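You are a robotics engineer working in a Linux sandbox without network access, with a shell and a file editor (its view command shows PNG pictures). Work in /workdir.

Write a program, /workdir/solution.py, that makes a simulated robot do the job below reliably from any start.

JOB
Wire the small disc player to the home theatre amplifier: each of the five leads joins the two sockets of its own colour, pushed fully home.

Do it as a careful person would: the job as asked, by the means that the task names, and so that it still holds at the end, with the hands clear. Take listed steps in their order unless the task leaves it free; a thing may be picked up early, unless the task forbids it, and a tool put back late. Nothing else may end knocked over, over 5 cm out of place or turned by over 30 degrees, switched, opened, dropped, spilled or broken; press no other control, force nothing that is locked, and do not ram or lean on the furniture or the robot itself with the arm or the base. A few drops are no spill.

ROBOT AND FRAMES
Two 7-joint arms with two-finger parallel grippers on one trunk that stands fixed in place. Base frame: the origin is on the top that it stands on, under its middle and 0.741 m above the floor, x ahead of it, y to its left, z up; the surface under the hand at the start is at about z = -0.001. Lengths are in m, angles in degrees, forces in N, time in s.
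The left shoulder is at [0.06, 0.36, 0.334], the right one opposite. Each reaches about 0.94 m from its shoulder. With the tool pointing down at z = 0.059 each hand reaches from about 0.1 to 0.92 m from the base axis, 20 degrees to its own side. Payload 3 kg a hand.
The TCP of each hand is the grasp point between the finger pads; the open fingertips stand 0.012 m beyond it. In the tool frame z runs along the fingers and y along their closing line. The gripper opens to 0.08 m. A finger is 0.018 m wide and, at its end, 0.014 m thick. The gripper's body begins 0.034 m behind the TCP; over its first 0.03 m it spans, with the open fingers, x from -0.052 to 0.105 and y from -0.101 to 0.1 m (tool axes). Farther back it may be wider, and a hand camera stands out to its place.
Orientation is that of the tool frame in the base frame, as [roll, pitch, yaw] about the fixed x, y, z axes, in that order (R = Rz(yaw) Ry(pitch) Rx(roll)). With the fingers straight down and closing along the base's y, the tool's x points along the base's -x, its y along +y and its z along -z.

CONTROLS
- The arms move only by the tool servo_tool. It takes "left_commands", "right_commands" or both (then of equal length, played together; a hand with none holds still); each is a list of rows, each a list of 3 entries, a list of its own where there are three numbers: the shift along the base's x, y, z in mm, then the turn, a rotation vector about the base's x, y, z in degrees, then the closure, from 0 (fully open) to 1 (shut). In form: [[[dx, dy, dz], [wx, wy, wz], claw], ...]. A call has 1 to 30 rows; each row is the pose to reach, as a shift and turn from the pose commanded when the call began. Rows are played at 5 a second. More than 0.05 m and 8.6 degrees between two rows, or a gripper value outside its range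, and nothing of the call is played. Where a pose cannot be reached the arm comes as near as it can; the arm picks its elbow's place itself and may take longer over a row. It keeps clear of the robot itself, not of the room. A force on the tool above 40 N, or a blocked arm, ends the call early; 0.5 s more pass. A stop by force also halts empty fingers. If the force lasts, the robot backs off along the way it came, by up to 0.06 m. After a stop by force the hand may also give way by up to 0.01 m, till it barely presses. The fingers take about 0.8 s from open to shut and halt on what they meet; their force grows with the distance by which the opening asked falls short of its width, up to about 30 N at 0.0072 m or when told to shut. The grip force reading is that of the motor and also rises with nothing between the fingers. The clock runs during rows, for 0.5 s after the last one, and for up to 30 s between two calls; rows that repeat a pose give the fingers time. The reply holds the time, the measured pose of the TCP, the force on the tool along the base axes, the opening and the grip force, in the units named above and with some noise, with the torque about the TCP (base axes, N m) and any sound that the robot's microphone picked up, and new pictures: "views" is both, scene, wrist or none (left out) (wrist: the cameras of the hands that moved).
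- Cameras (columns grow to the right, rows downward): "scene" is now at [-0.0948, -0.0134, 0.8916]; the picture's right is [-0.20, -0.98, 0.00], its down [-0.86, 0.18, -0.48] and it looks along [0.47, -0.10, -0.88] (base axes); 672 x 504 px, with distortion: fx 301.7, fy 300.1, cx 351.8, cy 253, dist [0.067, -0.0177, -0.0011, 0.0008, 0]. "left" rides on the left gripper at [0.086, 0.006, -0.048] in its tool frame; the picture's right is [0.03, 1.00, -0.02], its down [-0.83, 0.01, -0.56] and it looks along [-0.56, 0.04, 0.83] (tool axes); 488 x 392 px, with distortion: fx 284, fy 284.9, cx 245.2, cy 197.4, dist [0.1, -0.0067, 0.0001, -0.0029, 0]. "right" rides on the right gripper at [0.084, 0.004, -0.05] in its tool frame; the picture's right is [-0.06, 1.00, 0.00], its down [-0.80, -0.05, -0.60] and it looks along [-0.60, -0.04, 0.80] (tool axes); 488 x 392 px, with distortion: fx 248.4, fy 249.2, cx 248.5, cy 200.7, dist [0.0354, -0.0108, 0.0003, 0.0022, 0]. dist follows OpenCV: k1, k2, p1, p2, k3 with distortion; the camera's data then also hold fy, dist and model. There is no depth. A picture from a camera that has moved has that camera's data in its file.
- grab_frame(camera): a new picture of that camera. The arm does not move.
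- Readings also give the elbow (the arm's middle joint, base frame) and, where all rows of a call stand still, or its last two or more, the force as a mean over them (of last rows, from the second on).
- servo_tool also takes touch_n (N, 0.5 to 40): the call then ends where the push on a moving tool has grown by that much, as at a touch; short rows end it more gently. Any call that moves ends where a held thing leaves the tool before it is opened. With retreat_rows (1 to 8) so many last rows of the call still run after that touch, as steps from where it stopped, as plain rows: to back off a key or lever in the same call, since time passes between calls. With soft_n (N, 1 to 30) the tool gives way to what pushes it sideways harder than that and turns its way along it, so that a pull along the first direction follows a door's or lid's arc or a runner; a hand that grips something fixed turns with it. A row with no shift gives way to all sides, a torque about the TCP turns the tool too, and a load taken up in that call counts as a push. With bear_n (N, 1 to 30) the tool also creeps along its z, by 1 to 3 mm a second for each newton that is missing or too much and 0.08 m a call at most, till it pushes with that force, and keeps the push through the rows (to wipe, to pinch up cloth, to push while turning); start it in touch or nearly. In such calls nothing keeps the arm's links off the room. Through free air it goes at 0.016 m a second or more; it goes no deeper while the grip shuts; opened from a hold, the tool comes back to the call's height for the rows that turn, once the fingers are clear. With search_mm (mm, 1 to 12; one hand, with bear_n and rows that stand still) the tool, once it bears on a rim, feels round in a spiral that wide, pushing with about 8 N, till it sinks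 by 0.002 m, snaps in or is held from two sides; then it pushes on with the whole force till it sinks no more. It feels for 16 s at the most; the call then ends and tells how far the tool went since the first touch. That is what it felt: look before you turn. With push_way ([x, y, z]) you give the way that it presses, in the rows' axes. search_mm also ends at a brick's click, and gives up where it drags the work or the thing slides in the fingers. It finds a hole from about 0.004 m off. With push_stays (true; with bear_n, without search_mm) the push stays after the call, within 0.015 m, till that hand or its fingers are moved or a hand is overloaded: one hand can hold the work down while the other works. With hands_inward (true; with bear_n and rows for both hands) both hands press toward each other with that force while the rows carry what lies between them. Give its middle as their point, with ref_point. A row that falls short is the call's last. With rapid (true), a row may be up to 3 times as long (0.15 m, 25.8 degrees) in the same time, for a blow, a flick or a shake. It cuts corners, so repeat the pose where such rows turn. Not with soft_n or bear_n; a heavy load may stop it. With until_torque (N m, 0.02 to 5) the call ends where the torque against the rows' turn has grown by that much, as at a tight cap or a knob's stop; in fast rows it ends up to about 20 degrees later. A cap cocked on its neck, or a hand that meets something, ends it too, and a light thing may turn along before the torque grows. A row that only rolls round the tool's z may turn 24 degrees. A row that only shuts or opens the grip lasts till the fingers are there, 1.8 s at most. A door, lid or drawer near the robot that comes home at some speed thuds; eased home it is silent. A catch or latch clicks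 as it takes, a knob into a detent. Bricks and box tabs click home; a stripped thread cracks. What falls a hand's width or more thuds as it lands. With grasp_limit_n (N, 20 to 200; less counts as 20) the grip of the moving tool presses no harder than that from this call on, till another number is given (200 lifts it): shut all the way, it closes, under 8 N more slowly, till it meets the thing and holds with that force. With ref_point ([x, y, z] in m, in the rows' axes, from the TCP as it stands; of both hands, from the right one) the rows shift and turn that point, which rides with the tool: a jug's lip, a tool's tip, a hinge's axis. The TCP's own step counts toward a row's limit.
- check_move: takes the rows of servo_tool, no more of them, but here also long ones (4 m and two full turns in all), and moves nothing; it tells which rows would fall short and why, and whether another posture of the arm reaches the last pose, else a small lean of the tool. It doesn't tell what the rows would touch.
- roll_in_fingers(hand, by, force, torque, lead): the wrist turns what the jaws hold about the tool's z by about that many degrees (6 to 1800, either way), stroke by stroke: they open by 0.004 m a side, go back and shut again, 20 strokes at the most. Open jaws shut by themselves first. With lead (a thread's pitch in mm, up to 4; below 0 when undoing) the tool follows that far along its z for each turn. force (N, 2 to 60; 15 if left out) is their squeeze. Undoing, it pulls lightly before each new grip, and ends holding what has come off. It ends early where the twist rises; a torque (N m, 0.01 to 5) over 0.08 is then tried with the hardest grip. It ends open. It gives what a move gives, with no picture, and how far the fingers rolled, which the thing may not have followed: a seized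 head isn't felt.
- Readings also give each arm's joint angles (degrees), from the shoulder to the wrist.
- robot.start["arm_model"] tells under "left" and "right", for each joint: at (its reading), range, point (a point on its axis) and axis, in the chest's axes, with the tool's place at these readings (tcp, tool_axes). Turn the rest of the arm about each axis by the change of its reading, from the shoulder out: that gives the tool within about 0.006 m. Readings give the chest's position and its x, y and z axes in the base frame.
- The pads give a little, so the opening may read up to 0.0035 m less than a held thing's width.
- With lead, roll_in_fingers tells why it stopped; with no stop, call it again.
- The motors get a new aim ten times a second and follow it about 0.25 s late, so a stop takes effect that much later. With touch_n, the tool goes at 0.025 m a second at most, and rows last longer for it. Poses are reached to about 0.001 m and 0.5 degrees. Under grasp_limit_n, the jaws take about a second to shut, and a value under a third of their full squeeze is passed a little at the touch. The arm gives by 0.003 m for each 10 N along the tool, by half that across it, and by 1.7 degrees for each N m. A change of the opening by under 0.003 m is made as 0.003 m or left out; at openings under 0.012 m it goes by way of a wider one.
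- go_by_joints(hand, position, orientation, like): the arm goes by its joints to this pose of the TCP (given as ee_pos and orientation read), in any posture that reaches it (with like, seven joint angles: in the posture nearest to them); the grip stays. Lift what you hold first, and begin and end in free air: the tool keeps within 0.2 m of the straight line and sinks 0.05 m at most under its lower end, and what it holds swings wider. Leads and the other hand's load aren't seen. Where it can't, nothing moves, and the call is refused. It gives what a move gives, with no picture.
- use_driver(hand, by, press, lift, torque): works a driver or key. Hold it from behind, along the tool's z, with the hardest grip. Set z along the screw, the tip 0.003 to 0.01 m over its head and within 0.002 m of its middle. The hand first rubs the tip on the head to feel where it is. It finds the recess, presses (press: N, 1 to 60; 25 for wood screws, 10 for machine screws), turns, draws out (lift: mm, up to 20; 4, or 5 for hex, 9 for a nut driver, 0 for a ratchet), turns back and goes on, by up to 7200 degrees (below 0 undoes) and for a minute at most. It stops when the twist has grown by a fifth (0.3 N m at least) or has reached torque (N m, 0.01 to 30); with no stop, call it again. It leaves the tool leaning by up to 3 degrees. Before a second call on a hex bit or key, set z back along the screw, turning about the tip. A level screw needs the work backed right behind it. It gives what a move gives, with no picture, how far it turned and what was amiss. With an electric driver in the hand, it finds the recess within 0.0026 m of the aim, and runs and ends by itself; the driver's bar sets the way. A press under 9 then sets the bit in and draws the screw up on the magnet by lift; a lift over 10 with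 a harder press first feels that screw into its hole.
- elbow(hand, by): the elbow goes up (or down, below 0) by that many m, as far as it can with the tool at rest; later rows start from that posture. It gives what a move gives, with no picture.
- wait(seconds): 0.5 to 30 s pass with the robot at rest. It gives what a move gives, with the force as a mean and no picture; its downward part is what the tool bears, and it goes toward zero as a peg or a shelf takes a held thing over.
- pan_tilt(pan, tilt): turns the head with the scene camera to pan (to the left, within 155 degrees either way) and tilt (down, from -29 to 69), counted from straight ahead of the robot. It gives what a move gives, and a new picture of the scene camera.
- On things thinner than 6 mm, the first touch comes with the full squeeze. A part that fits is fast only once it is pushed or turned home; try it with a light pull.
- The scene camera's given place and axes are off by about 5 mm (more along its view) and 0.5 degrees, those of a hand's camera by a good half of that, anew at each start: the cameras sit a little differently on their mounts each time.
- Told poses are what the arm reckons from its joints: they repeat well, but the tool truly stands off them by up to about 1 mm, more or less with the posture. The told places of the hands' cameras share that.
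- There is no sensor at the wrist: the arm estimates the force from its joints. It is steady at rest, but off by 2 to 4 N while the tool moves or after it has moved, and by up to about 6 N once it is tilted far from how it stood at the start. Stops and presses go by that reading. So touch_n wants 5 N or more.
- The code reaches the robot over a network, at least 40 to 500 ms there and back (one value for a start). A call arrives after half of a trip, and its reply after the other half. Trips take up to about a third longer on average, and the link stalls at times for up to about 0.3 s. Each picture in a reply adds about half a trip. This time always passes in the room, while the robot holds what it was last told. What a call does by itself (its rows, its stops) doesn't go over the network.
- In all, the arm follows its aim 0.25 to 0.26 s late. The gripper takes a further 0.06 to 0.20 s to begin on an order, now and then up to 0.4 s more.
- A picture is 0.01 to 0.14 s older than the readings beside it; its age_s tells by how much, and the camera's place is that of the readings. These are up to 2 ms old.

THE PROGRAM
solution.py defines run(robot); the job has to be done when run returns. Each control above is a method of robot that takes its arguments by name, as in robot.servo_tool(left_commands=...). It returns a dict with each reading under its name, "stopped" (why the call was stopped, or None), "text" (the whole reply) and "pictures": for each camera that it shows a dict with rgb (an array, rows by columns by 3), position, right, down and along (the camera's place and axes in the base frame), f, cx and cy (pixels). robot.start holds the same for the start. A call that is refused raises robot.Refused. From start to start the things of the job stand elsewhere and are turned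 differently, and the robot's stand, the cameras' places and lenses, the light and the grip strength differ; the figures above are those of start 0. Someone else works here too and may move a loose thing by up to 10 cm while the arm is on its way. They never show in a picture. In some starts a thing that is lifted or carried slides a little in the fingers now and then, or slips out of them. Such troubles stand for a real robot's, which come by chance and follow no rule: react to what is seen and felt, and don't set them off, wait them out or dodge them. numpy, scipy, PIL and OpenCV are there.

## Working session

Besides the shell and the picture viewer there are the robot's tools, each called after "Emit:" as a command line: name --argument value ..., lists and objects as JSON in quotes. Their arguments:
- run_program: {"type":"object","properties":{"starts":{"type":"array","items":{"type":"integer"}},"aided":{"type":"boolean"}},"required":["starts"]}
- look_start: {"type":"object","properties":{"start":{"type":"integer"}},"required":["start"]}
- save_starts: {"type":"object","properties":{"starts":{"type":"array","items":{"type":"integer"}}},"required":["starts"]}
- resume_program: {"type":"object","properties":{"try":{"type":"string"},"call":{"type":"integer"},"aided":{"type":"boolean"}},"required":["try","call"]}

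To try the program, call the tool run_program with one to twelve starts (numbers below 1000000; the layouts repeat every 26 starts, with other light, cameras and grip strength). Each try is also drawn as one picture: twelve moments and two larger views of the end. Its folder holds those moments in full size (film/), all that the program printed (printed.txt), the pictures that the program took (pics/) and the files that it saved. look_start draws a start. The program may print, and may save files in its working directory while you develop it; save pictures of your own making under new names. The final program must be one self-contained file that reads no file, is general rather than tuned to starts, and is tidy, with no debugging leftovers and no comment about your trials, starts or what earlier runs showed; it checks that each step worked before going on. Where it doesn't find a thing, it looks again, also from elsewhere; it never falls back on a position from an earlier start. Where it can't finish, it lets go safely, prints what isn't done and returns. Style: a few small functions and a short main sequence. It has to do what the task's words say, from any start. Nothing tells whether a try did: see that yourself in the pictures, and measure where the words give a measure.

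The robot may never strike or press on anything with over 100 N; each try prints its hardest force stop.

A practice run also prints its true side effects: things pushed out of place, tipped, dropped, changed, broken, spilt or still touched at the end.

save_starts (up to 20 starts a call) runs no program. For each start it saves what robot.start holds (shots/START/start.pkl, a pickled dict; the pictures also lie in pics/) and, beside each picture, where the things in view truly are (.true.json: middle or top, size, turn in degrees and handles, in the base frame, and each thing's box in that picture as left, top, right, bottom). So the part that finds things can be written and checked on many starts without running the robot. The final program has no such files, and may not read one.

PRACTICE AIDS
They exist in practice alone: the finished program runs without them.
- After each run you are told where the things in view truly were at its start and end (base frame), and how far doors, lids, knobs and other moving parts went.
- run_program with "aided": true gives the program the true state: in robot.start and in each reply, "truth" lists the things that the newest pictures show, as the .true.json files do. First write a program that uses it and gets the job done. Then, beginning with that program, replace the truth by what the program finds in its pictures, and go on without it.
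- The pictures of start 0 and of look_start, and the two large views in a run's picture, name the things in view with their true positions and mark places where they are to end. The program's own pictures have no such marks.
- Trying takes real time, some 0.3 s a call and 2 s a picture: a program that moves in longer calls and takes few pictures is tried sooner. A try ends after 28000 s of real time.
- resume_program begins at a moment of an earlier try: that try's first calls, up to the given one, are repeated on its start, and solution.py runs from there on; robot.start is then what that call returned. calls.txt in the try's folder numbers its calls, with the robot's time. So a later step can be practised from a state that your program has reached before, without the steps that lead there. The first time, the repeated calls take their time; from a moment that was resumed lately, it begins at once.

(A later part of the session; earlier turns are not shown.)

View /workdir/dev/m0.png

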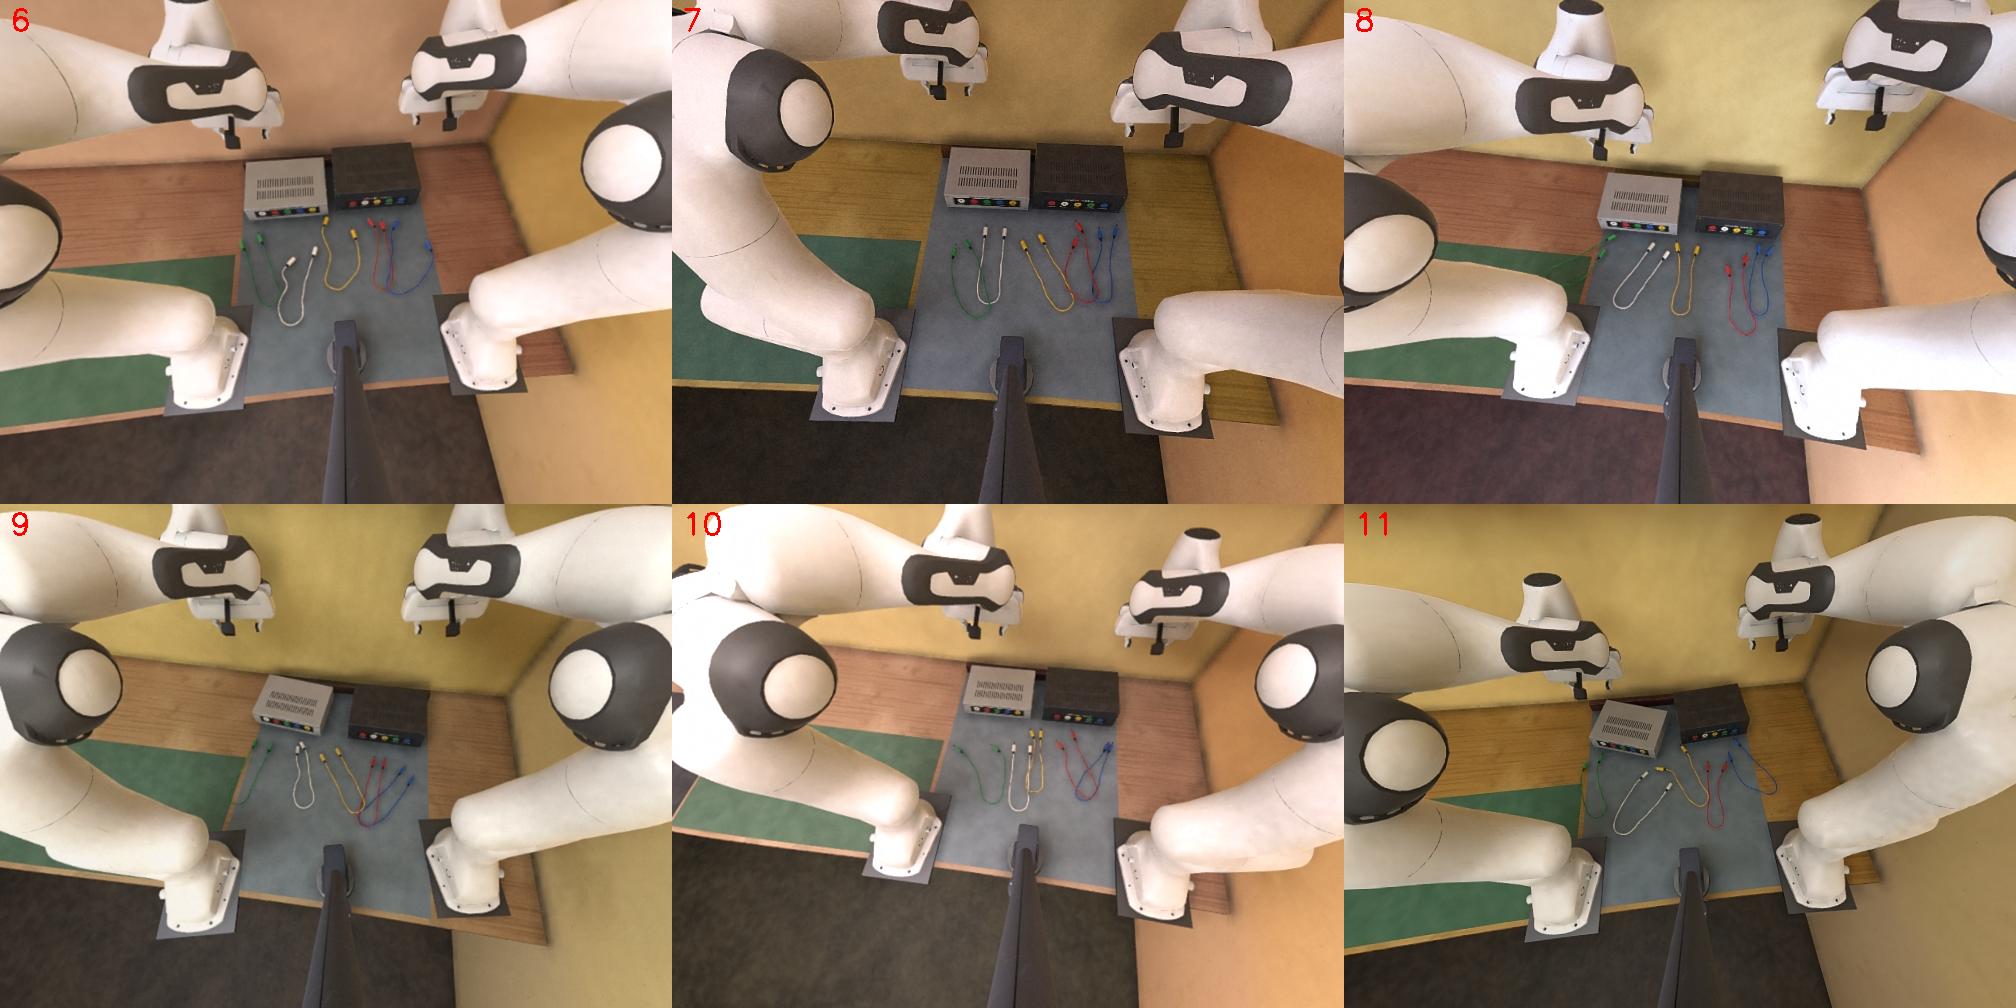

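View /workdir/dev/m1.png

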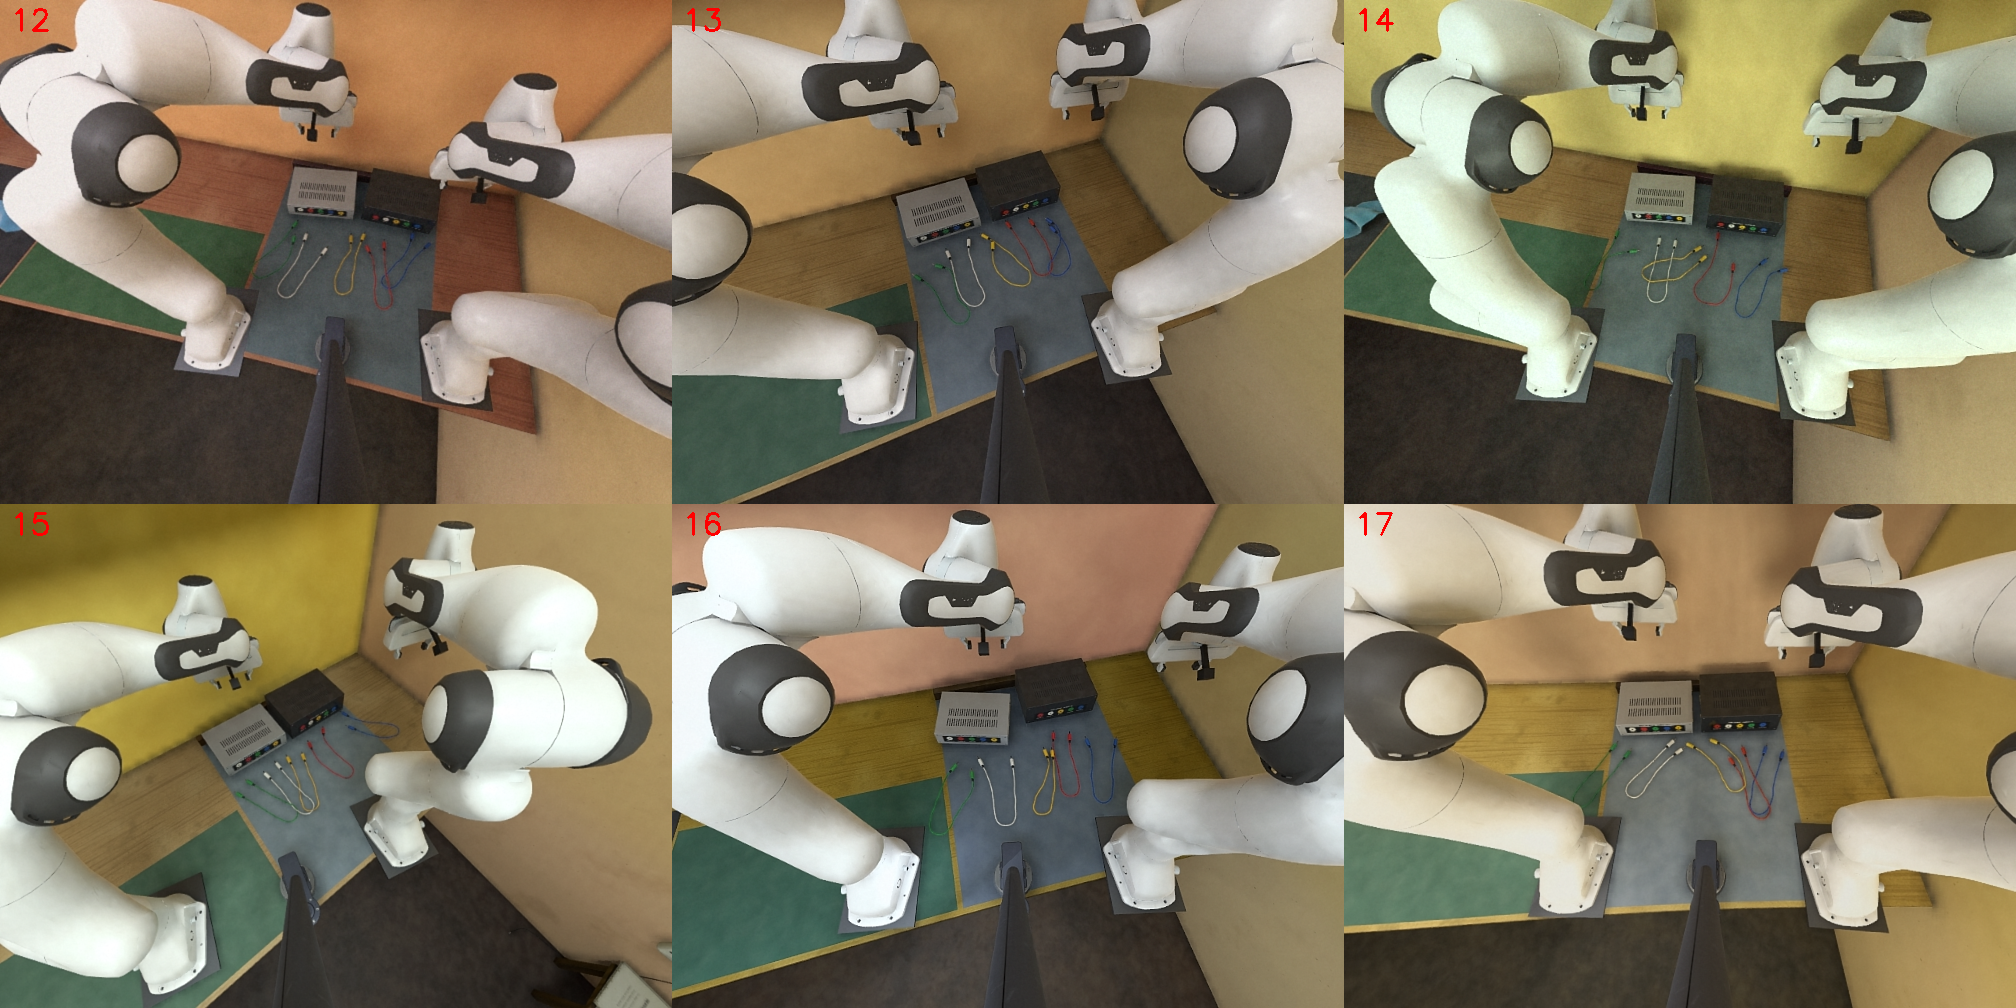

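View /workdir/dev/m2.png

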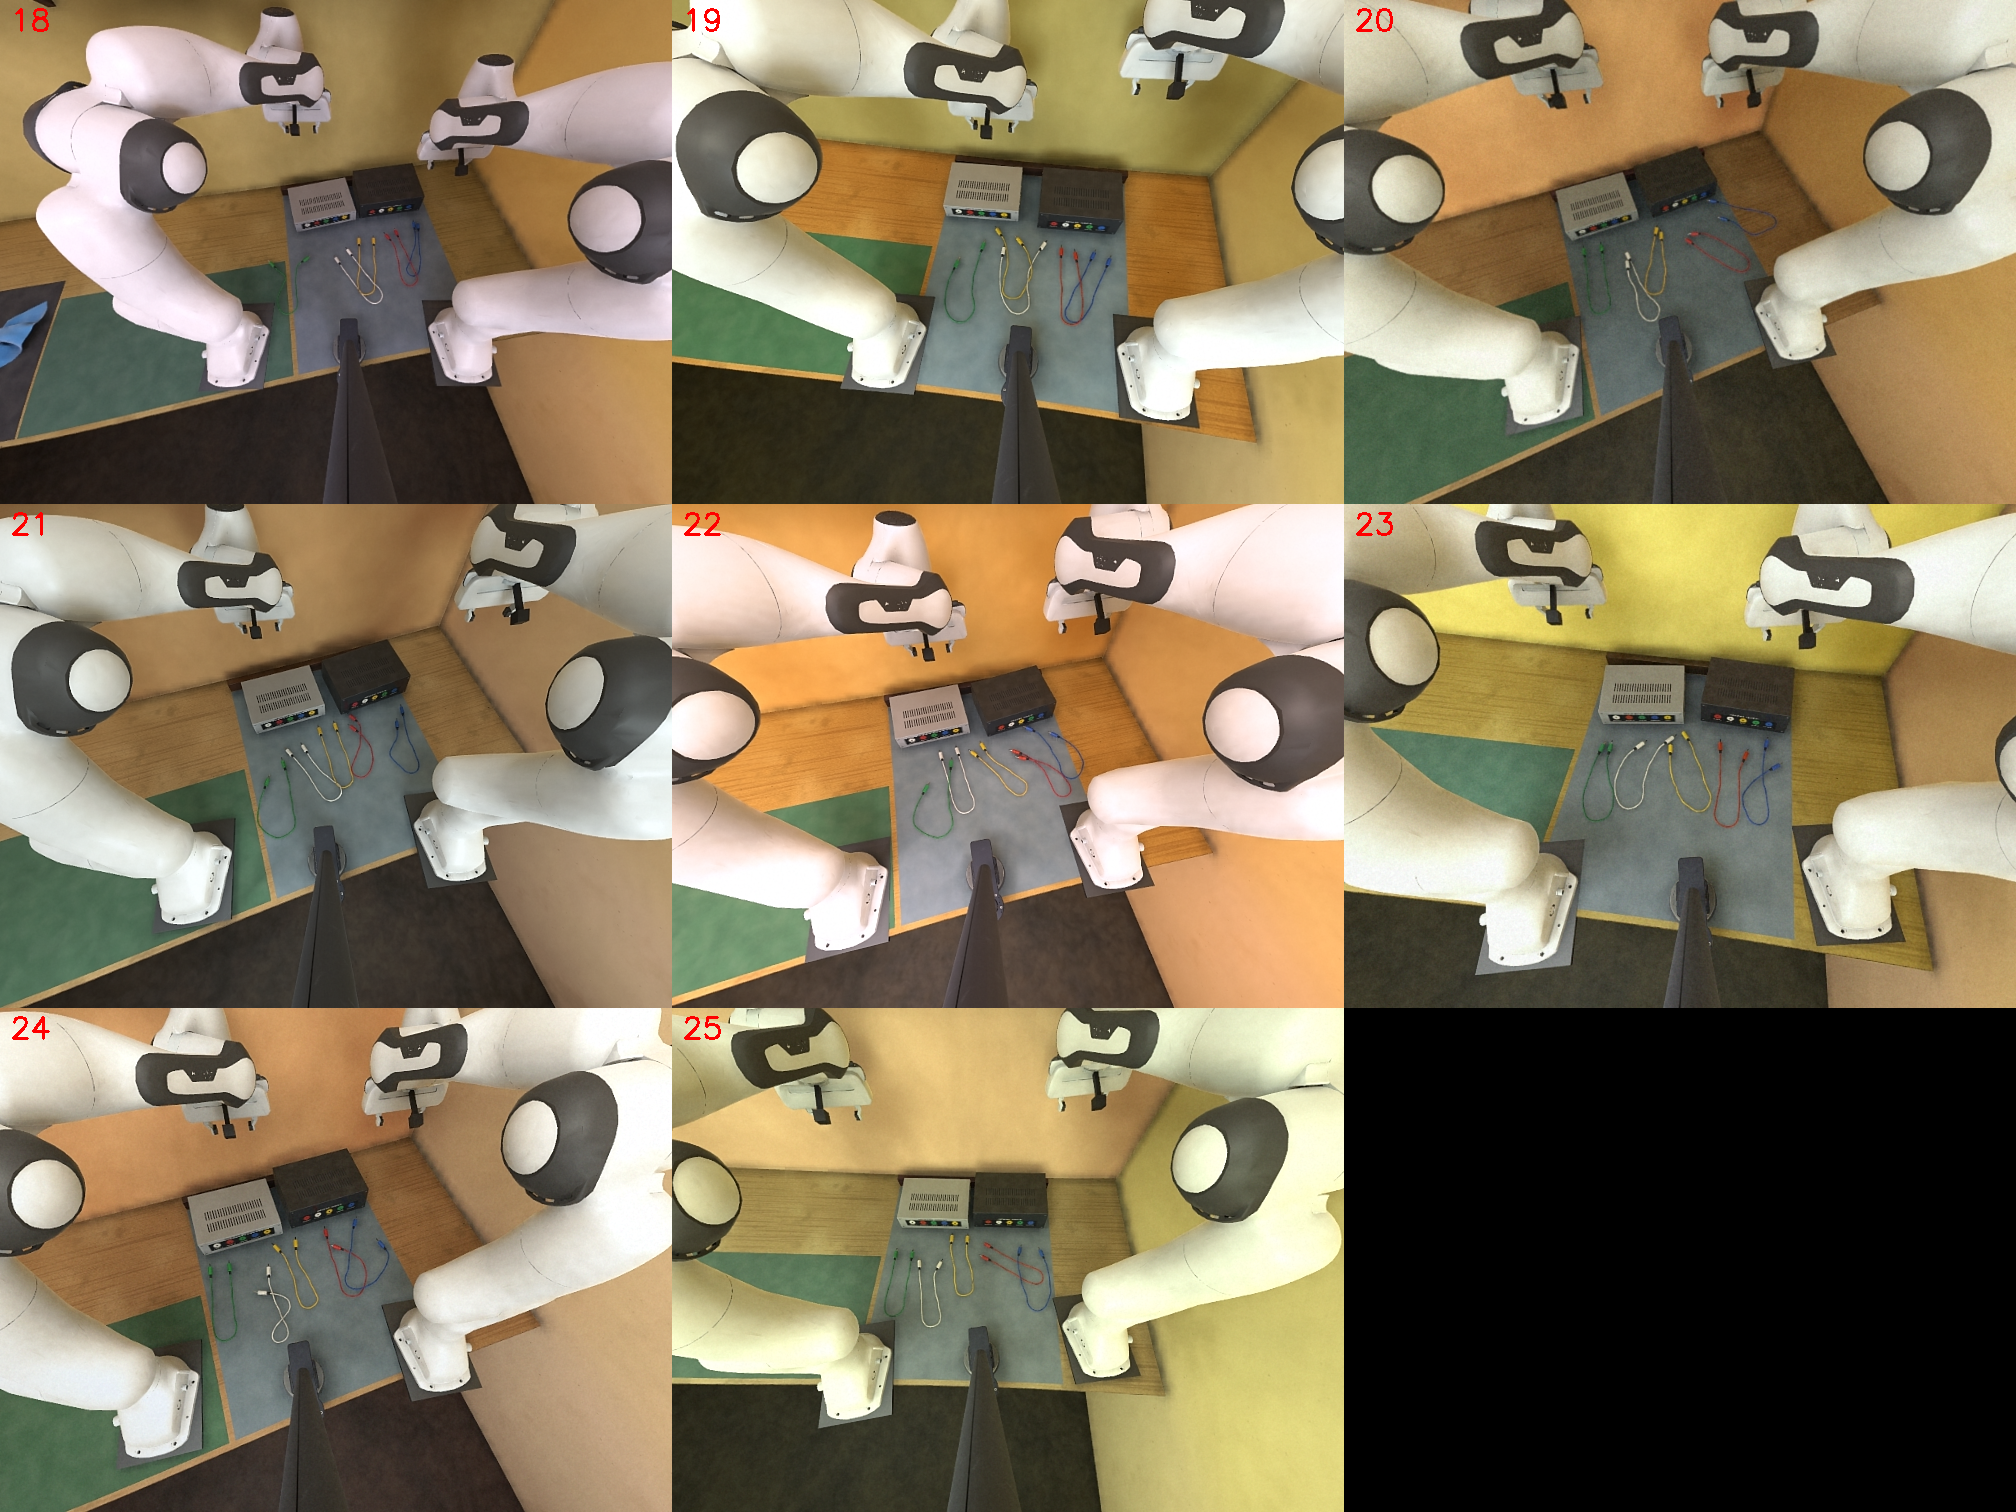

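```bash
cd /workdir && cat > dev/base.py <<'EOF'
import numpy as np, cv2, pickle, json, os, time
from scipy.spatial.transform import Rotation as Rot

def tool_rot(heading, tilt=0.0, flip=False):
    """heading deg: direction of 'forward'; tilt deg: fingers lean forward"""
    R = Rot.from_euler('z', heading, degrees=True) * Rot.from_euler('y', -tilt, degrees=True) * Rot.from_matrix([[-1,0,0],[0,1,0],[0,0,-1]])
    if flip: R = R*Rot.from_euler('z',180,degrees=True)
    return R

class Bot:
    def __init__(s, robot):
        s.r=robot; s.last=robot.start
        s.p={h:np.array(s.last[h+'_ee_pos']) for h in('left','right')}
        s.R={h:Rot.from_euler('xyz',s.last[h+'_orientation'],degrees=True) for h in('left','right')}
        s.c={h:0.0 if s.last[h+'_grasp_force']<5 else 1.0 for h in('left','right')}
        s.n=0
    def move(s,h,p=None,R=None,c=None,step=0.04,views=None,hold=0,**kw):
        p=s.p[h] if p is None else np.array(p,float); R=s.R[h] if R is None else R; c=s.c[h] if c is None else c
        d=p-s.p[h]; w=(R*s.R[h].inv()).as_rotvec(degrees=True)
        n=int(max(1,np.ceil(np.linalg.norm(d)/step),np.ceil(np.linalg.norm(w)/8)))
        rows=[[list(d*1000*k/n),list(w*k/n),c] for k in range(1,n+1)]
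        rows+=rows[-1:]*hold
        if views: kw['views']=views
        t=time.time()
        r=s.r.servo_tool(**{h+'_commands':rows},**kw)
        s.last=r; s.p[h]=p; s.R[h]=R; s.c[h]=c
        print(h,'t',r['t'],'real %.1f'%(time.time()-t),'cmd',np.round(p,4),'pos',r[h+'_ee_pos'],r[h+'_orientation'],'F',r[h+'_wrist_force'],'T',r[h+'_torque'],'gap',r[h+'_finger_gap'],r[h+'_grasp_force'],r['stopped'])
        if r['stopped']:
            print(r['text'])
            s.p[h]=np.array(r[h+'_ee_pos']); s.R[h]=Rot.from_euler('xyz',r[h+'_orientation'],degrees=True)
        return r
    def pic(s,cam):
        r=s.r.grab_frame(camera=cam)
        return r
EOF
cat dev/base.py > solution.py; cat >> solution.py <<'EOF'
def run(robot):
    print(os.getcwd())
    b=Bot(robot)
    b.move('left',[0.40,0.12,0.20])
    b.move('left',[0.40,0.12,0.12],views='wrist')
    r=b.move('left',[0.40,0.12,0.05],views='wrist')
    print(r['text']); print(r.keys()); print(r.get('truth'))
    b.move('left',[0.43,0.12,0.06],tool_rot(0,25),views='wrist')
    b.move('right',[0.40,-0.19,0.2],views='wrist')
    r=b.move('right',[0.40,-0.19,0.06],tool_rot(0,15),views='wrist')
    print(r.get('truth'))
    r=b.move('right',[0.44,-0.19,0.06],tool_rot(0,25),views='wrist')
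    b.move('right',[0.33,-0.19,0.12],tool_rot(0,0))
    b.move('left',[0.33,0.02,0.10],tool_rot(0,0),c=0.8)
    b.move('right',[0.33,-0.16,0.15],tool_rot(90,40),views='both')
    b.move('left',[0.33,0.0,0.10],tool_rot(-90,0),c=0.8)
    b.pic('right'); b.pic('left')
    b.move('right',[0.33,-0.3,0.2],tool_rot(0,0))
    b.move('left',[0.40,0.016,0.05],tool_rot(0,-20),c=0.0,views='wrist')
    b.move('left',[0.39,-0.037,0.03],tool_rot(0,0),c=0.0,views='wrist')
EOF
```

```text
(no output)
```

Emit:
run_program --starts '[0]' --aided true

```text
start 0: the program ran to its end; ended at 27 s after 16 calls; force stops 0; side effects: none; picture: runs/003_start0/film.png
truly, at the start (base frame, m): green signal lead middle [0.305, 0.131, 0.002]; green signal plug middle [0.406, 0.216, 0.004], turned 117.0 degrees; green signal plug middle [0.432, 0.165, 0.004], turned 115.0 degrees; white signal lead middle [0.247, 0.046, 0.002]; white signal plug middle [0.364, 0.101, 0.004], turned 101.0 degrees; white signal plug middle [0.378, 0.057, 0.005], turned 107.0 degrees; yellow signal lead middle [0.289, 0.02, 0.002]; yellow signal plug middle [0.429, 0.016, 0.004], turned 76.0 degrees; yellow signal plug middle [0.398, -0.037, 0.004], turned 81.0 degrees; red signal lead middle [0.298, -0.092, 0.001]; red signal plug middle [0.434, -0.104, 0.004], turned 72.0 degrees; red signal plug middle [0.4, -0.177, 0.004], turned 74.0 degrees; blue signal lead middle [0.294, -0.355, 0.001]; blue signal plug middle [0.368, -0.275, 0.004], turned 95.0 degrees; blue signal plug middle [0.434, -0.303, 0.004], turned 120.0 degrees; home theatre amplifier middle [0.573, -0.189, 0.046], turned -95.0 degrees
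truly, at the end (base frame, m): green signal lead middle [0.305, 0.131, 0.002]; green signal plug middle [0.406, 0.216, 0.004], turned 117.0 degrees; green signal plug middle [0.432, 0.165, 0.004], turned 115.0 degrees; white signal lead middle [0.247, 0.046, 0.002]; white signal plug middle [0.364, 0.101, 0.004], turned 101.0 degrees; white signal plug middle [0.378, 0.057, 0.005], turned 107.0 degrees; yellow signal lead middle [0.289, 0.02, 0.002]; yellow signal plug middle [0.429, 0.016, 0.004], turned 76.0 degrees; yellow signal plug middle [0.398, -0.037, 0.004], turned 81.0 degrees; red signal lead middle [0.298, -0.092, 0.001]; red signal plug middle [0.434, -0.104, 0.004], turned 72.0 degrees; red signal plug middle [0.4, -0.177, 0.004], turned 74.0 degrees; blue signal lead middle [0.294, -0.355, 0.001]; blue signal plug middle [0.368, -0.275, 0.004], turned 95.0 degrees; blue signal plug middle [0.434, -0.303, 0.004], turned 120.0 degrees; small disc player middle [0.584, 0.094, 0.032], turned -92.0 degrees
 'size': [0.245, 0.179, 0.066], 'yaw': -92.0, 'tilt': 0, 'foot_top_z': [-0.001, 0.065]}]
right t 11.3 real 1.1 cmd [ 0.44 -0.19  0.06] pos [0.4401, -0.1906, 0.06] [-179.7, 25.1, -179.8] F [-1.8, -1.2, -0.9] T [-0.02, -0.07, 0.08] gap 0.0799 0.0 None
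right t 12.8 real 0.7 cmd [ 0.33 -0.19  0.12] pos [0.3742, -0.1903, 0.0954] [-179.9, 10.1, -179.9] F [1.0, 0.3, 0.4] T [-0.07, 0.17, -0.07] gap 0.0799 0.1 None
left t 14.2 real 0.7 cmd [0.33 0.02 0.1 ] pos [0.3295, 0.0203, 0.1006] [-179.9, 0.1, 179.7] F [1.1, 0.3, -3.2] T [0.03, 0.07, 0.09] gap 0.0164 0.0 None
right t 17.2 real 2.0 cmd [ 0.33 -0.16  0.15] pos [0.3741, -0.1762, 0.1105] [171.1, 29.4, -140.4] F [0.2, -1.7, -2.3] T [0.18, 0.12, 0.13] gap 0.0799 0.1 stopped in row 8 (right hand): the arm was blocked (forearm on something outside); the commanded pose is now the measured one
t: 17.2
left_ee_pos: [0.3297, 0.0204, 0.1001]
left_orientation: [-179.8, 0.1, 179.7]
left_wrist_force: [0.4, 1.1, -1.9]
left_torque: [-0.09, -0.01, 0.09]
left_finger_gap: 0.0164
left_grasp_force: 0.1
left_joint angles: [51.9, 8.5, -0.3, 150.1, 0.3, 21.2, 51.0]
left_elbow: [0.1399, 0.2591, 0.6338]
right_ee_pos: [0.3741, -0.1762, 0.1105]
right_orientation: [171.1, 29.4, -140.4]
right_wrist_force: [0.2, -1.7, -2.3]
right_torque: [0.18, 0.12, 0.13]
right_finger_gap: 0.0799
right_grasp_force: 0.1
right_joint angles: [-63.2, 30.2, 68.1, 153.1, -140.6, 2.8, 96.1]
right_elbow: [0.2121, -0.491, 0.5921]
right joints allow a turn about the tool's z of: [80.0, -330.0]
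the right forearm leant on something, up to 57 N
chest position: [0.0, -0.0, 0.3338]
chest axes: [[1.0, 0.0, 0.0], [0.0, 1.0, 0.0], [0.0, 0.0, 1.0]]
head pan, tilt: [-11.6, 61.6]
hardest press of base, trunk or arm so far: 46 N
stops so far: 1
stopped in row 8 (right hand): the arm was blocked (forearm on something outside); the commanded pose is now the measured one
left t 20.6 real 1.5 cmd [0.33 0.   0.1 ] pos [0.3296, 0.0004, 0.1005] [-179.8, 0.1, 89.7] F [0.5, -0.1, -2.7] T [0.15, 0.09, 0.0] gap 0.0164 0.0 None
right t 22.8 real 0.9 cmd [ 0.33 -0.3   0.2 ] pos [0.3475, -0.2516, 0.1633] [174.1, 11.0, -164.2] F [0.6, 1.1, 0.2] T [-0.26, 0.2, 0.05] gap 0.0799 0.0 None
left t 25.9 real 1.9 cmd [0.4   0.016 0.05 ] pos [0.4001, 0.016, 0.05] [-179.5, -19.8, 179.8] F [-1.3, 0.1, 0.1] T [0.01, -0.1, 0.06] gap 0.0799 0.1 None
left t 27.3 real 0.9 cmd [ 0.39  -0.037  0.03 ] pos [0.3895, -0.037, 0.0301] [-179.8, -0.2, 179.8] F [0.2, -0.9, -0.4] T [0.15, 0.06, -0.06] gap 0.0799 0.1 None
```

```bash
cd /workdir && ls -R runs/003_start0 | head -60; cat runs/003_start0/calls.txt; cut -c1-600 runs/003_start0/printed.txt | head -50
```

```text
runs/003_start0:
calls.txt
film
film.png
pics
printed.txt
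solution.py

runs/003_start0/film:
00_0s.png
01_0s.png
02_6s.png
03_6s.png
04_11s.png
05_11s.png
06_17s.png
07_17s.png
08_23s.png
09_23s.png
10_27s.png
11_27s.png

runs/003_start0/pics:
000_left.json
000_left.png
000_right.json
000_right.png
000_scene.json
000_scene.png
002_left.json
002_left.png
003_left.json
003_left.png
004_left.json
004_left.png
006_right.json
006_right.png
007_right.json
007_right.png
008_right.json
008_right.png
012_right.json
012_right.png
012_scene.json
012_scene.png
014_right.json
014_right.png
015_left.json
015_left.png
018_left.json
018_left.png
019_left.json
019_left.png
1 1.6 s servo_tool
2 2.9 s servo_tool
3 4.1 s servo_tool
4 5.7 s servo_tool
5 7.7 s servo_tool
6 9.8 s servo_tool
7 11.3 s servo_tool
8 12.8 s servo_tool
9 14.2 s servo_tool
10 17.2 s servo_tool
11 20.6 s servo_tool
12 20.8 s grab_frame
13 21.1 s grab_frame
14 22.8 s servo_tool
15 25.9 s servo_tool
16 27.3 s servo_tool
/workdir/runs/003_start0
left t 1.6 real 0.7 cmd [0.4  0.12 0.2 ] pos [0.3992, 0.1197, 0.2] [180.0, 0.1, -179.9] F [1.1, 0.0, -2.2] T [0.06, 0.05, -0.01] gap 0.0799 0.1 None
left t 2.9 real 0.9 cmd [0.4  0.12 0.12] pos [0.4002, 0.1197, 0.1202] [180.0, 0.0, -179.9] F [-0.9, -0.5, -0.9] T [0.07, -0.13, -0.09] gap 0.0799 0.1 None
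left t 4.1 real 0.8 cmd [0.4  0.12 0.05] pos [0.3996, 0.1196, 0.0498] [180.0, 0.0, -179.9] F [-1.1, -0.6, -1.2] T [0.09, -0.11, 0.05] gap 0.0799 0.0 None
t: 4.1
left_ee_pos: [0.3996, 0.1196, 0.0498]
left_orientation: [180.0, 0.0, -179.9]
left_wrist_force: [-1.1, -0.6, -1.2]
left_torque: [0.09, -0.11, 0.05]
left_finger_gap: 0.0799
left_grasp_force: 0.0
left_joint angles: [21.8, 16.5, 10.6, 151.4, -13.7, 12.7, 45.4]
left_elbow: [0.2099, 0.2839, 0.614]
right_ee_pos: [0.4933, -0.3546, 0.3066]
right_orientation: [-180.0, 0.0, -179.9]
right_wrist_force: [0.2, -0.3, 0.6]
right_torque: [0.01, -0.03, 0.01]
right_finger_gap: 0.0799
right_grasp_force: 0.1
right_joint angles: [0.1, -18.0, 0.6, 142.1, 0.2, 55.9, 0.5]
right_elbow: [0.0409, -0.359, 0.66]
left joints allow a turn about the tool's z of: [290.0, -130.0]
chest position: [0.0, -0.0, 0.3338]
chest axes: [[1.0, 0.0, 0.0], [0.0, 1.0, 0.0], [0.0, 0.0, 1.0]]
head pan, tilt: [-11.6, 61.6]
dict_keys(['stopped', 'text', 't', 'left_ee_pos', 'left_orientation', 'left_wrist_force', 'left_torque', 'left_finger_gap', 'left_grasp_force', 'left_joint angles', 'left_elbow', 'right_ee_pos', 'right_orientation', 'right_wrist_force', 'right_torque', 'right_finger_gap', 'right_grasp_force', 'right_joint angles', 'right_elbow', "left joints allow a turn about the tool's z of", 'chest position', 'chest axes', 'head pan, tilt', 'truth', 'pictures'])
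[{'name': 'green signal lead', 'centre': [0.305, 0.131, 0.002], 'corners': [[0.221, 0.105, 0.004], [0.243, 0.068, 0.004], [0.412, 0.155, 0.004], [0.387, 0.206, 0.004]], 'top_z': 0.005}, {'name': 'green signal plug', 'centre': [0.406, 0.216, 0.004], 'size': [0.011, 0.011, 0.048], 'yaw': 117.0, 'tilt': 90, 'foot_top_z': [-0.001, 0.009]}, {'name': 'green signal plug', 'centre': [0.432, 0.165, 0.004], 'size': [0.011, 0.011, 0.048], 'yaw': 115.0, 'tilt': 90, 'foot_top_z': [-0.001, 0.009]}, {'name': 'white signal lead', 'centre': [0.247, 0.046, 0.002], 'corners': [[0.158, 0.039, 0.001], [0.171, 0.00
left t 5.7 real 1.1 cmd [0.43 0.12 0.06] pos [0.4297, 0.1194, 0.0602] [180.0, 24.9, 179.8] F [-1.1, -0.8, -4.0] T [0.18, -0.36, 0.04] gap 0.0799 0.0 None
right t 7.7 real 1.4 cmd [ 0.4  -0.19  0.2 ] pos [0.399, -0.1907, 0.2001] [-179.8, 0.0, -180.0] F [0.3, -1.0, 0.8] T [0.17, -0.03, -0.08] gap 0.0799 0.1 None
right t 9.8 real 1.3 cmd [ 0.4  -0.19  0.06] pos [0.4, -0.1904, 0.0603] [179.9, 15.0, -179.9] F [-0.2, -2.0, -0.3] T [0.14, 0.02, 0.1] gap 0.0799 0.1 None
[{'name': 'green signal lead', 'centre': [0.305, 0.131, 0.002], 'corners': [[0.221, 0.105, 0.004], [0.243, 0.068, 0.004], [0.412, 0.155, 0.004], [0.387, 0.206, 0.004]], 'top_z': 0.005}, {'name': 'green signal plug', 'centre': [0.406, 0.216, 0.004], 'size': [0.011, 0.011, 0.048], 'yaw': 117.0, 'tilt': 90, 'foot_top_z': [-0.001, 0.009]}, {'name': 'green signal plug', 'centre': [0.432, 0.165, 0.004], 'size': [0.011, 0.011, 0.048], 'yaw': 115.0, 'tilt': 90, 'foot_top_z': [-0.001, 0.009]}, {'name': 'white signal lead', 'centre': [0.247, 0.046, 0.002], 'corners': [[0.158, 0.039, 0.001], [0.171, 0.00
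right t 11.3 real 1.1 cmd [ 0.44 -0.19  0.06] pos [0.4401, -0.1906, 0.06] [-179.7, 25.1, -179.8] F [-1.8, -1.2, -0.9] T [-0.02, -0.07, 0.08] gap 0.0799 0.0 None
right t 12.8 real 0.7 cmd [ 0.33 -0.19  0.12] pos [0.3742, -0.1903, 0.0954] [-179.9, 10.1, -179.9] F [1.0, 0.3, 0.4] T [-0.07, 0.17, -0.07] gap 0.0799 0.1 None
left t 14.2 real 0.7 cmd [0.33 0.02 0.1 ] pos [0.3295, 0.0203, 0.1006] [-179.9, 0.1, 179.7] F [1.1, 0.3, -3.2] T [0.03, 0.07, 0.09] gap 0.0164 0.0 None
right t 17.2 real 2.0 cmd [ 0.33 -0.16  0.15] pos [0.3741, -0.1762, 0.1105] [171.1, 29.4, -140.4] F [0.2, -1.7, -2.3] T [0.18, 0.12, 0.13] gap 0.0799 0.1 stopped in row 8 (right hand): the arm was blocked (forearm on something outside); the commanded pose is now the measured one
t: 17.2
left_ee_pos: [0.3297, 0.0204, 0.1001]
left_orientation: [-179.8, 0.1, 179.7]
left_wrist_force: [0.4, 1.1, -1.9]
left_torque: [-0.09, -0.01, 0.09]
left_finger_gap: 0.0164
left_grasp_force: 0.1
left_joint angles: [51.9, 8.5, -0.3, 150.1, 0.3, 21.2, 51.0]
left_elbow: [0.1399, 0.2591, 0.6338]
right_ee_pos: [0.3741, -0.1762, 0.1105]
right_orientation: [171.1, 29.4, -140.4]
right_wrist_force: [0.2, -1.7, -2.3]
right_torque: [0.18, 0.12, 0.13]
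right_finger_gap: 0.0799
right_grasp_force: 0.1
```

View /workdir/runs/003_start0/film.png

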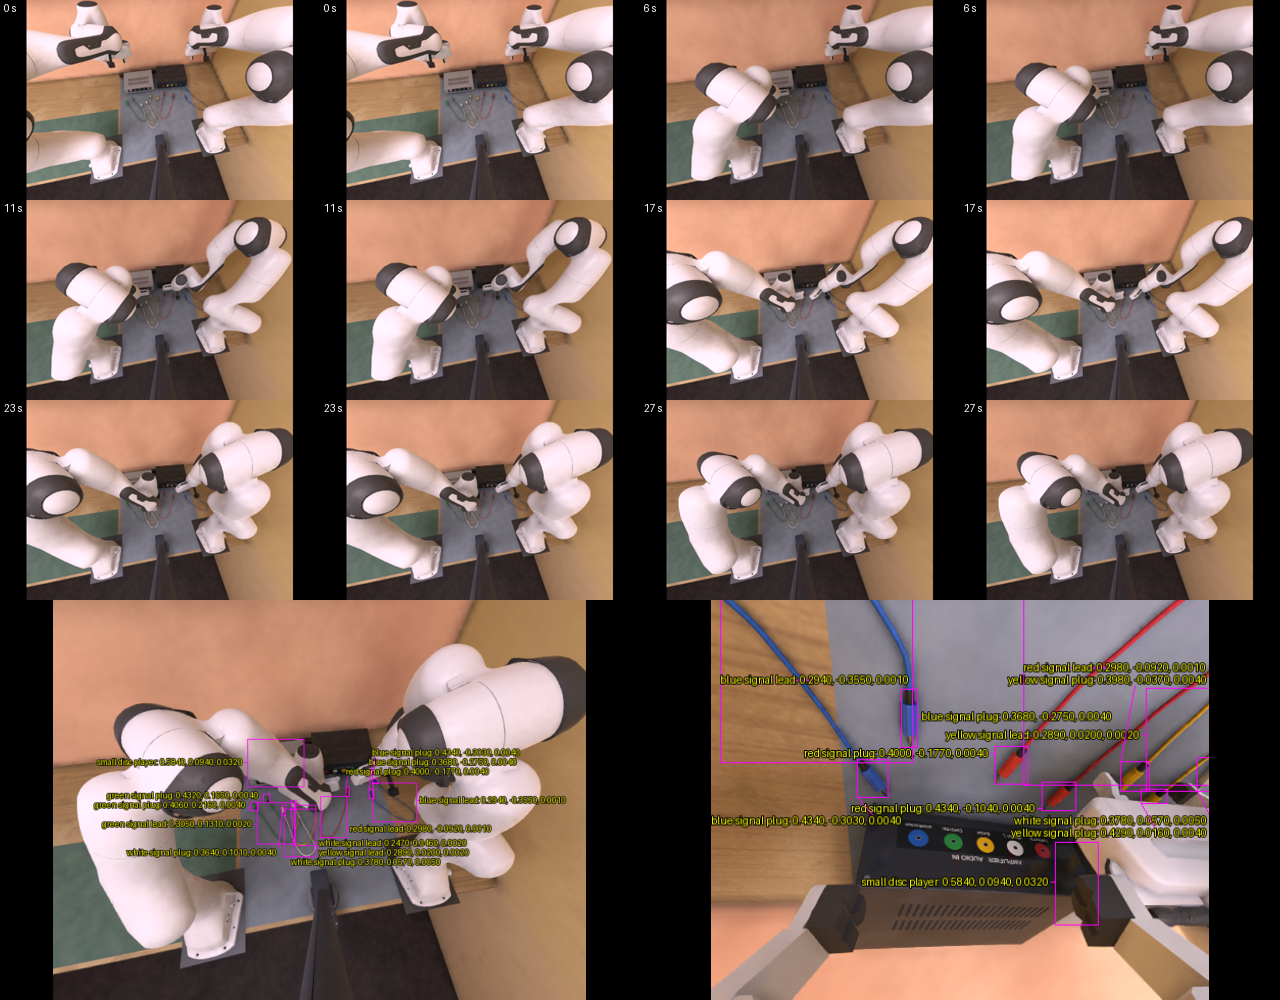

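```bash
cd /workdir && cat > dev/mont.py <<'EOF'
import sys, cv2, numpy as np
def mont(ims, cols, out, labels=None):
    h=max(i.shape[0] for i in ims); w=max(i.shape[1] for i in ims)
    T=[]
    for k,i in enumerate(ims):
        t=np.zeros((h,w,3),np.uint8); t[:i.shape[0],:i.shape[1]]=i
        if labels: cv2.putText(t,str(labels[k]),(3,14),0,0.5,(255,0,255),1)
        T.append(t)
    while len(T)%cols: T.append(T[0]*0)
    cv2.imwrite(out,np.vstack([np.hstack(T[k:k+cols]) for k in range(0,len(T),cols)]))
if __name__=='__main__':
    cols=int(sys.argv[1]); sc=float(sys.argv[2]); fs=sys.argv[3:]
    ims=[]
    for f in fs:
        i=cv2.imread(f)
        if 'left' in f or 'right' in f: i=i[::-1,::-1]
        ims.append(cv2.resize(i,None,fx=sc,fy=sc,interpolation=cv2.INTER_CUBIC if sc>1 else cv2.INTER_AREA))
    mont(ims,cols,'/workdir/dev/m.png',[f.split('/')[-1][:-4] for f in fs])
EOF
cd runs/003_start0/pics; python3 /workdir/dev/mont.py 3 1.3 002_left.png 003_left.png 004_left.png 007_right.png 008_right.png 012_right.png 014_right.png 018_left.png 019_left.png
```

```text
(no output)
```

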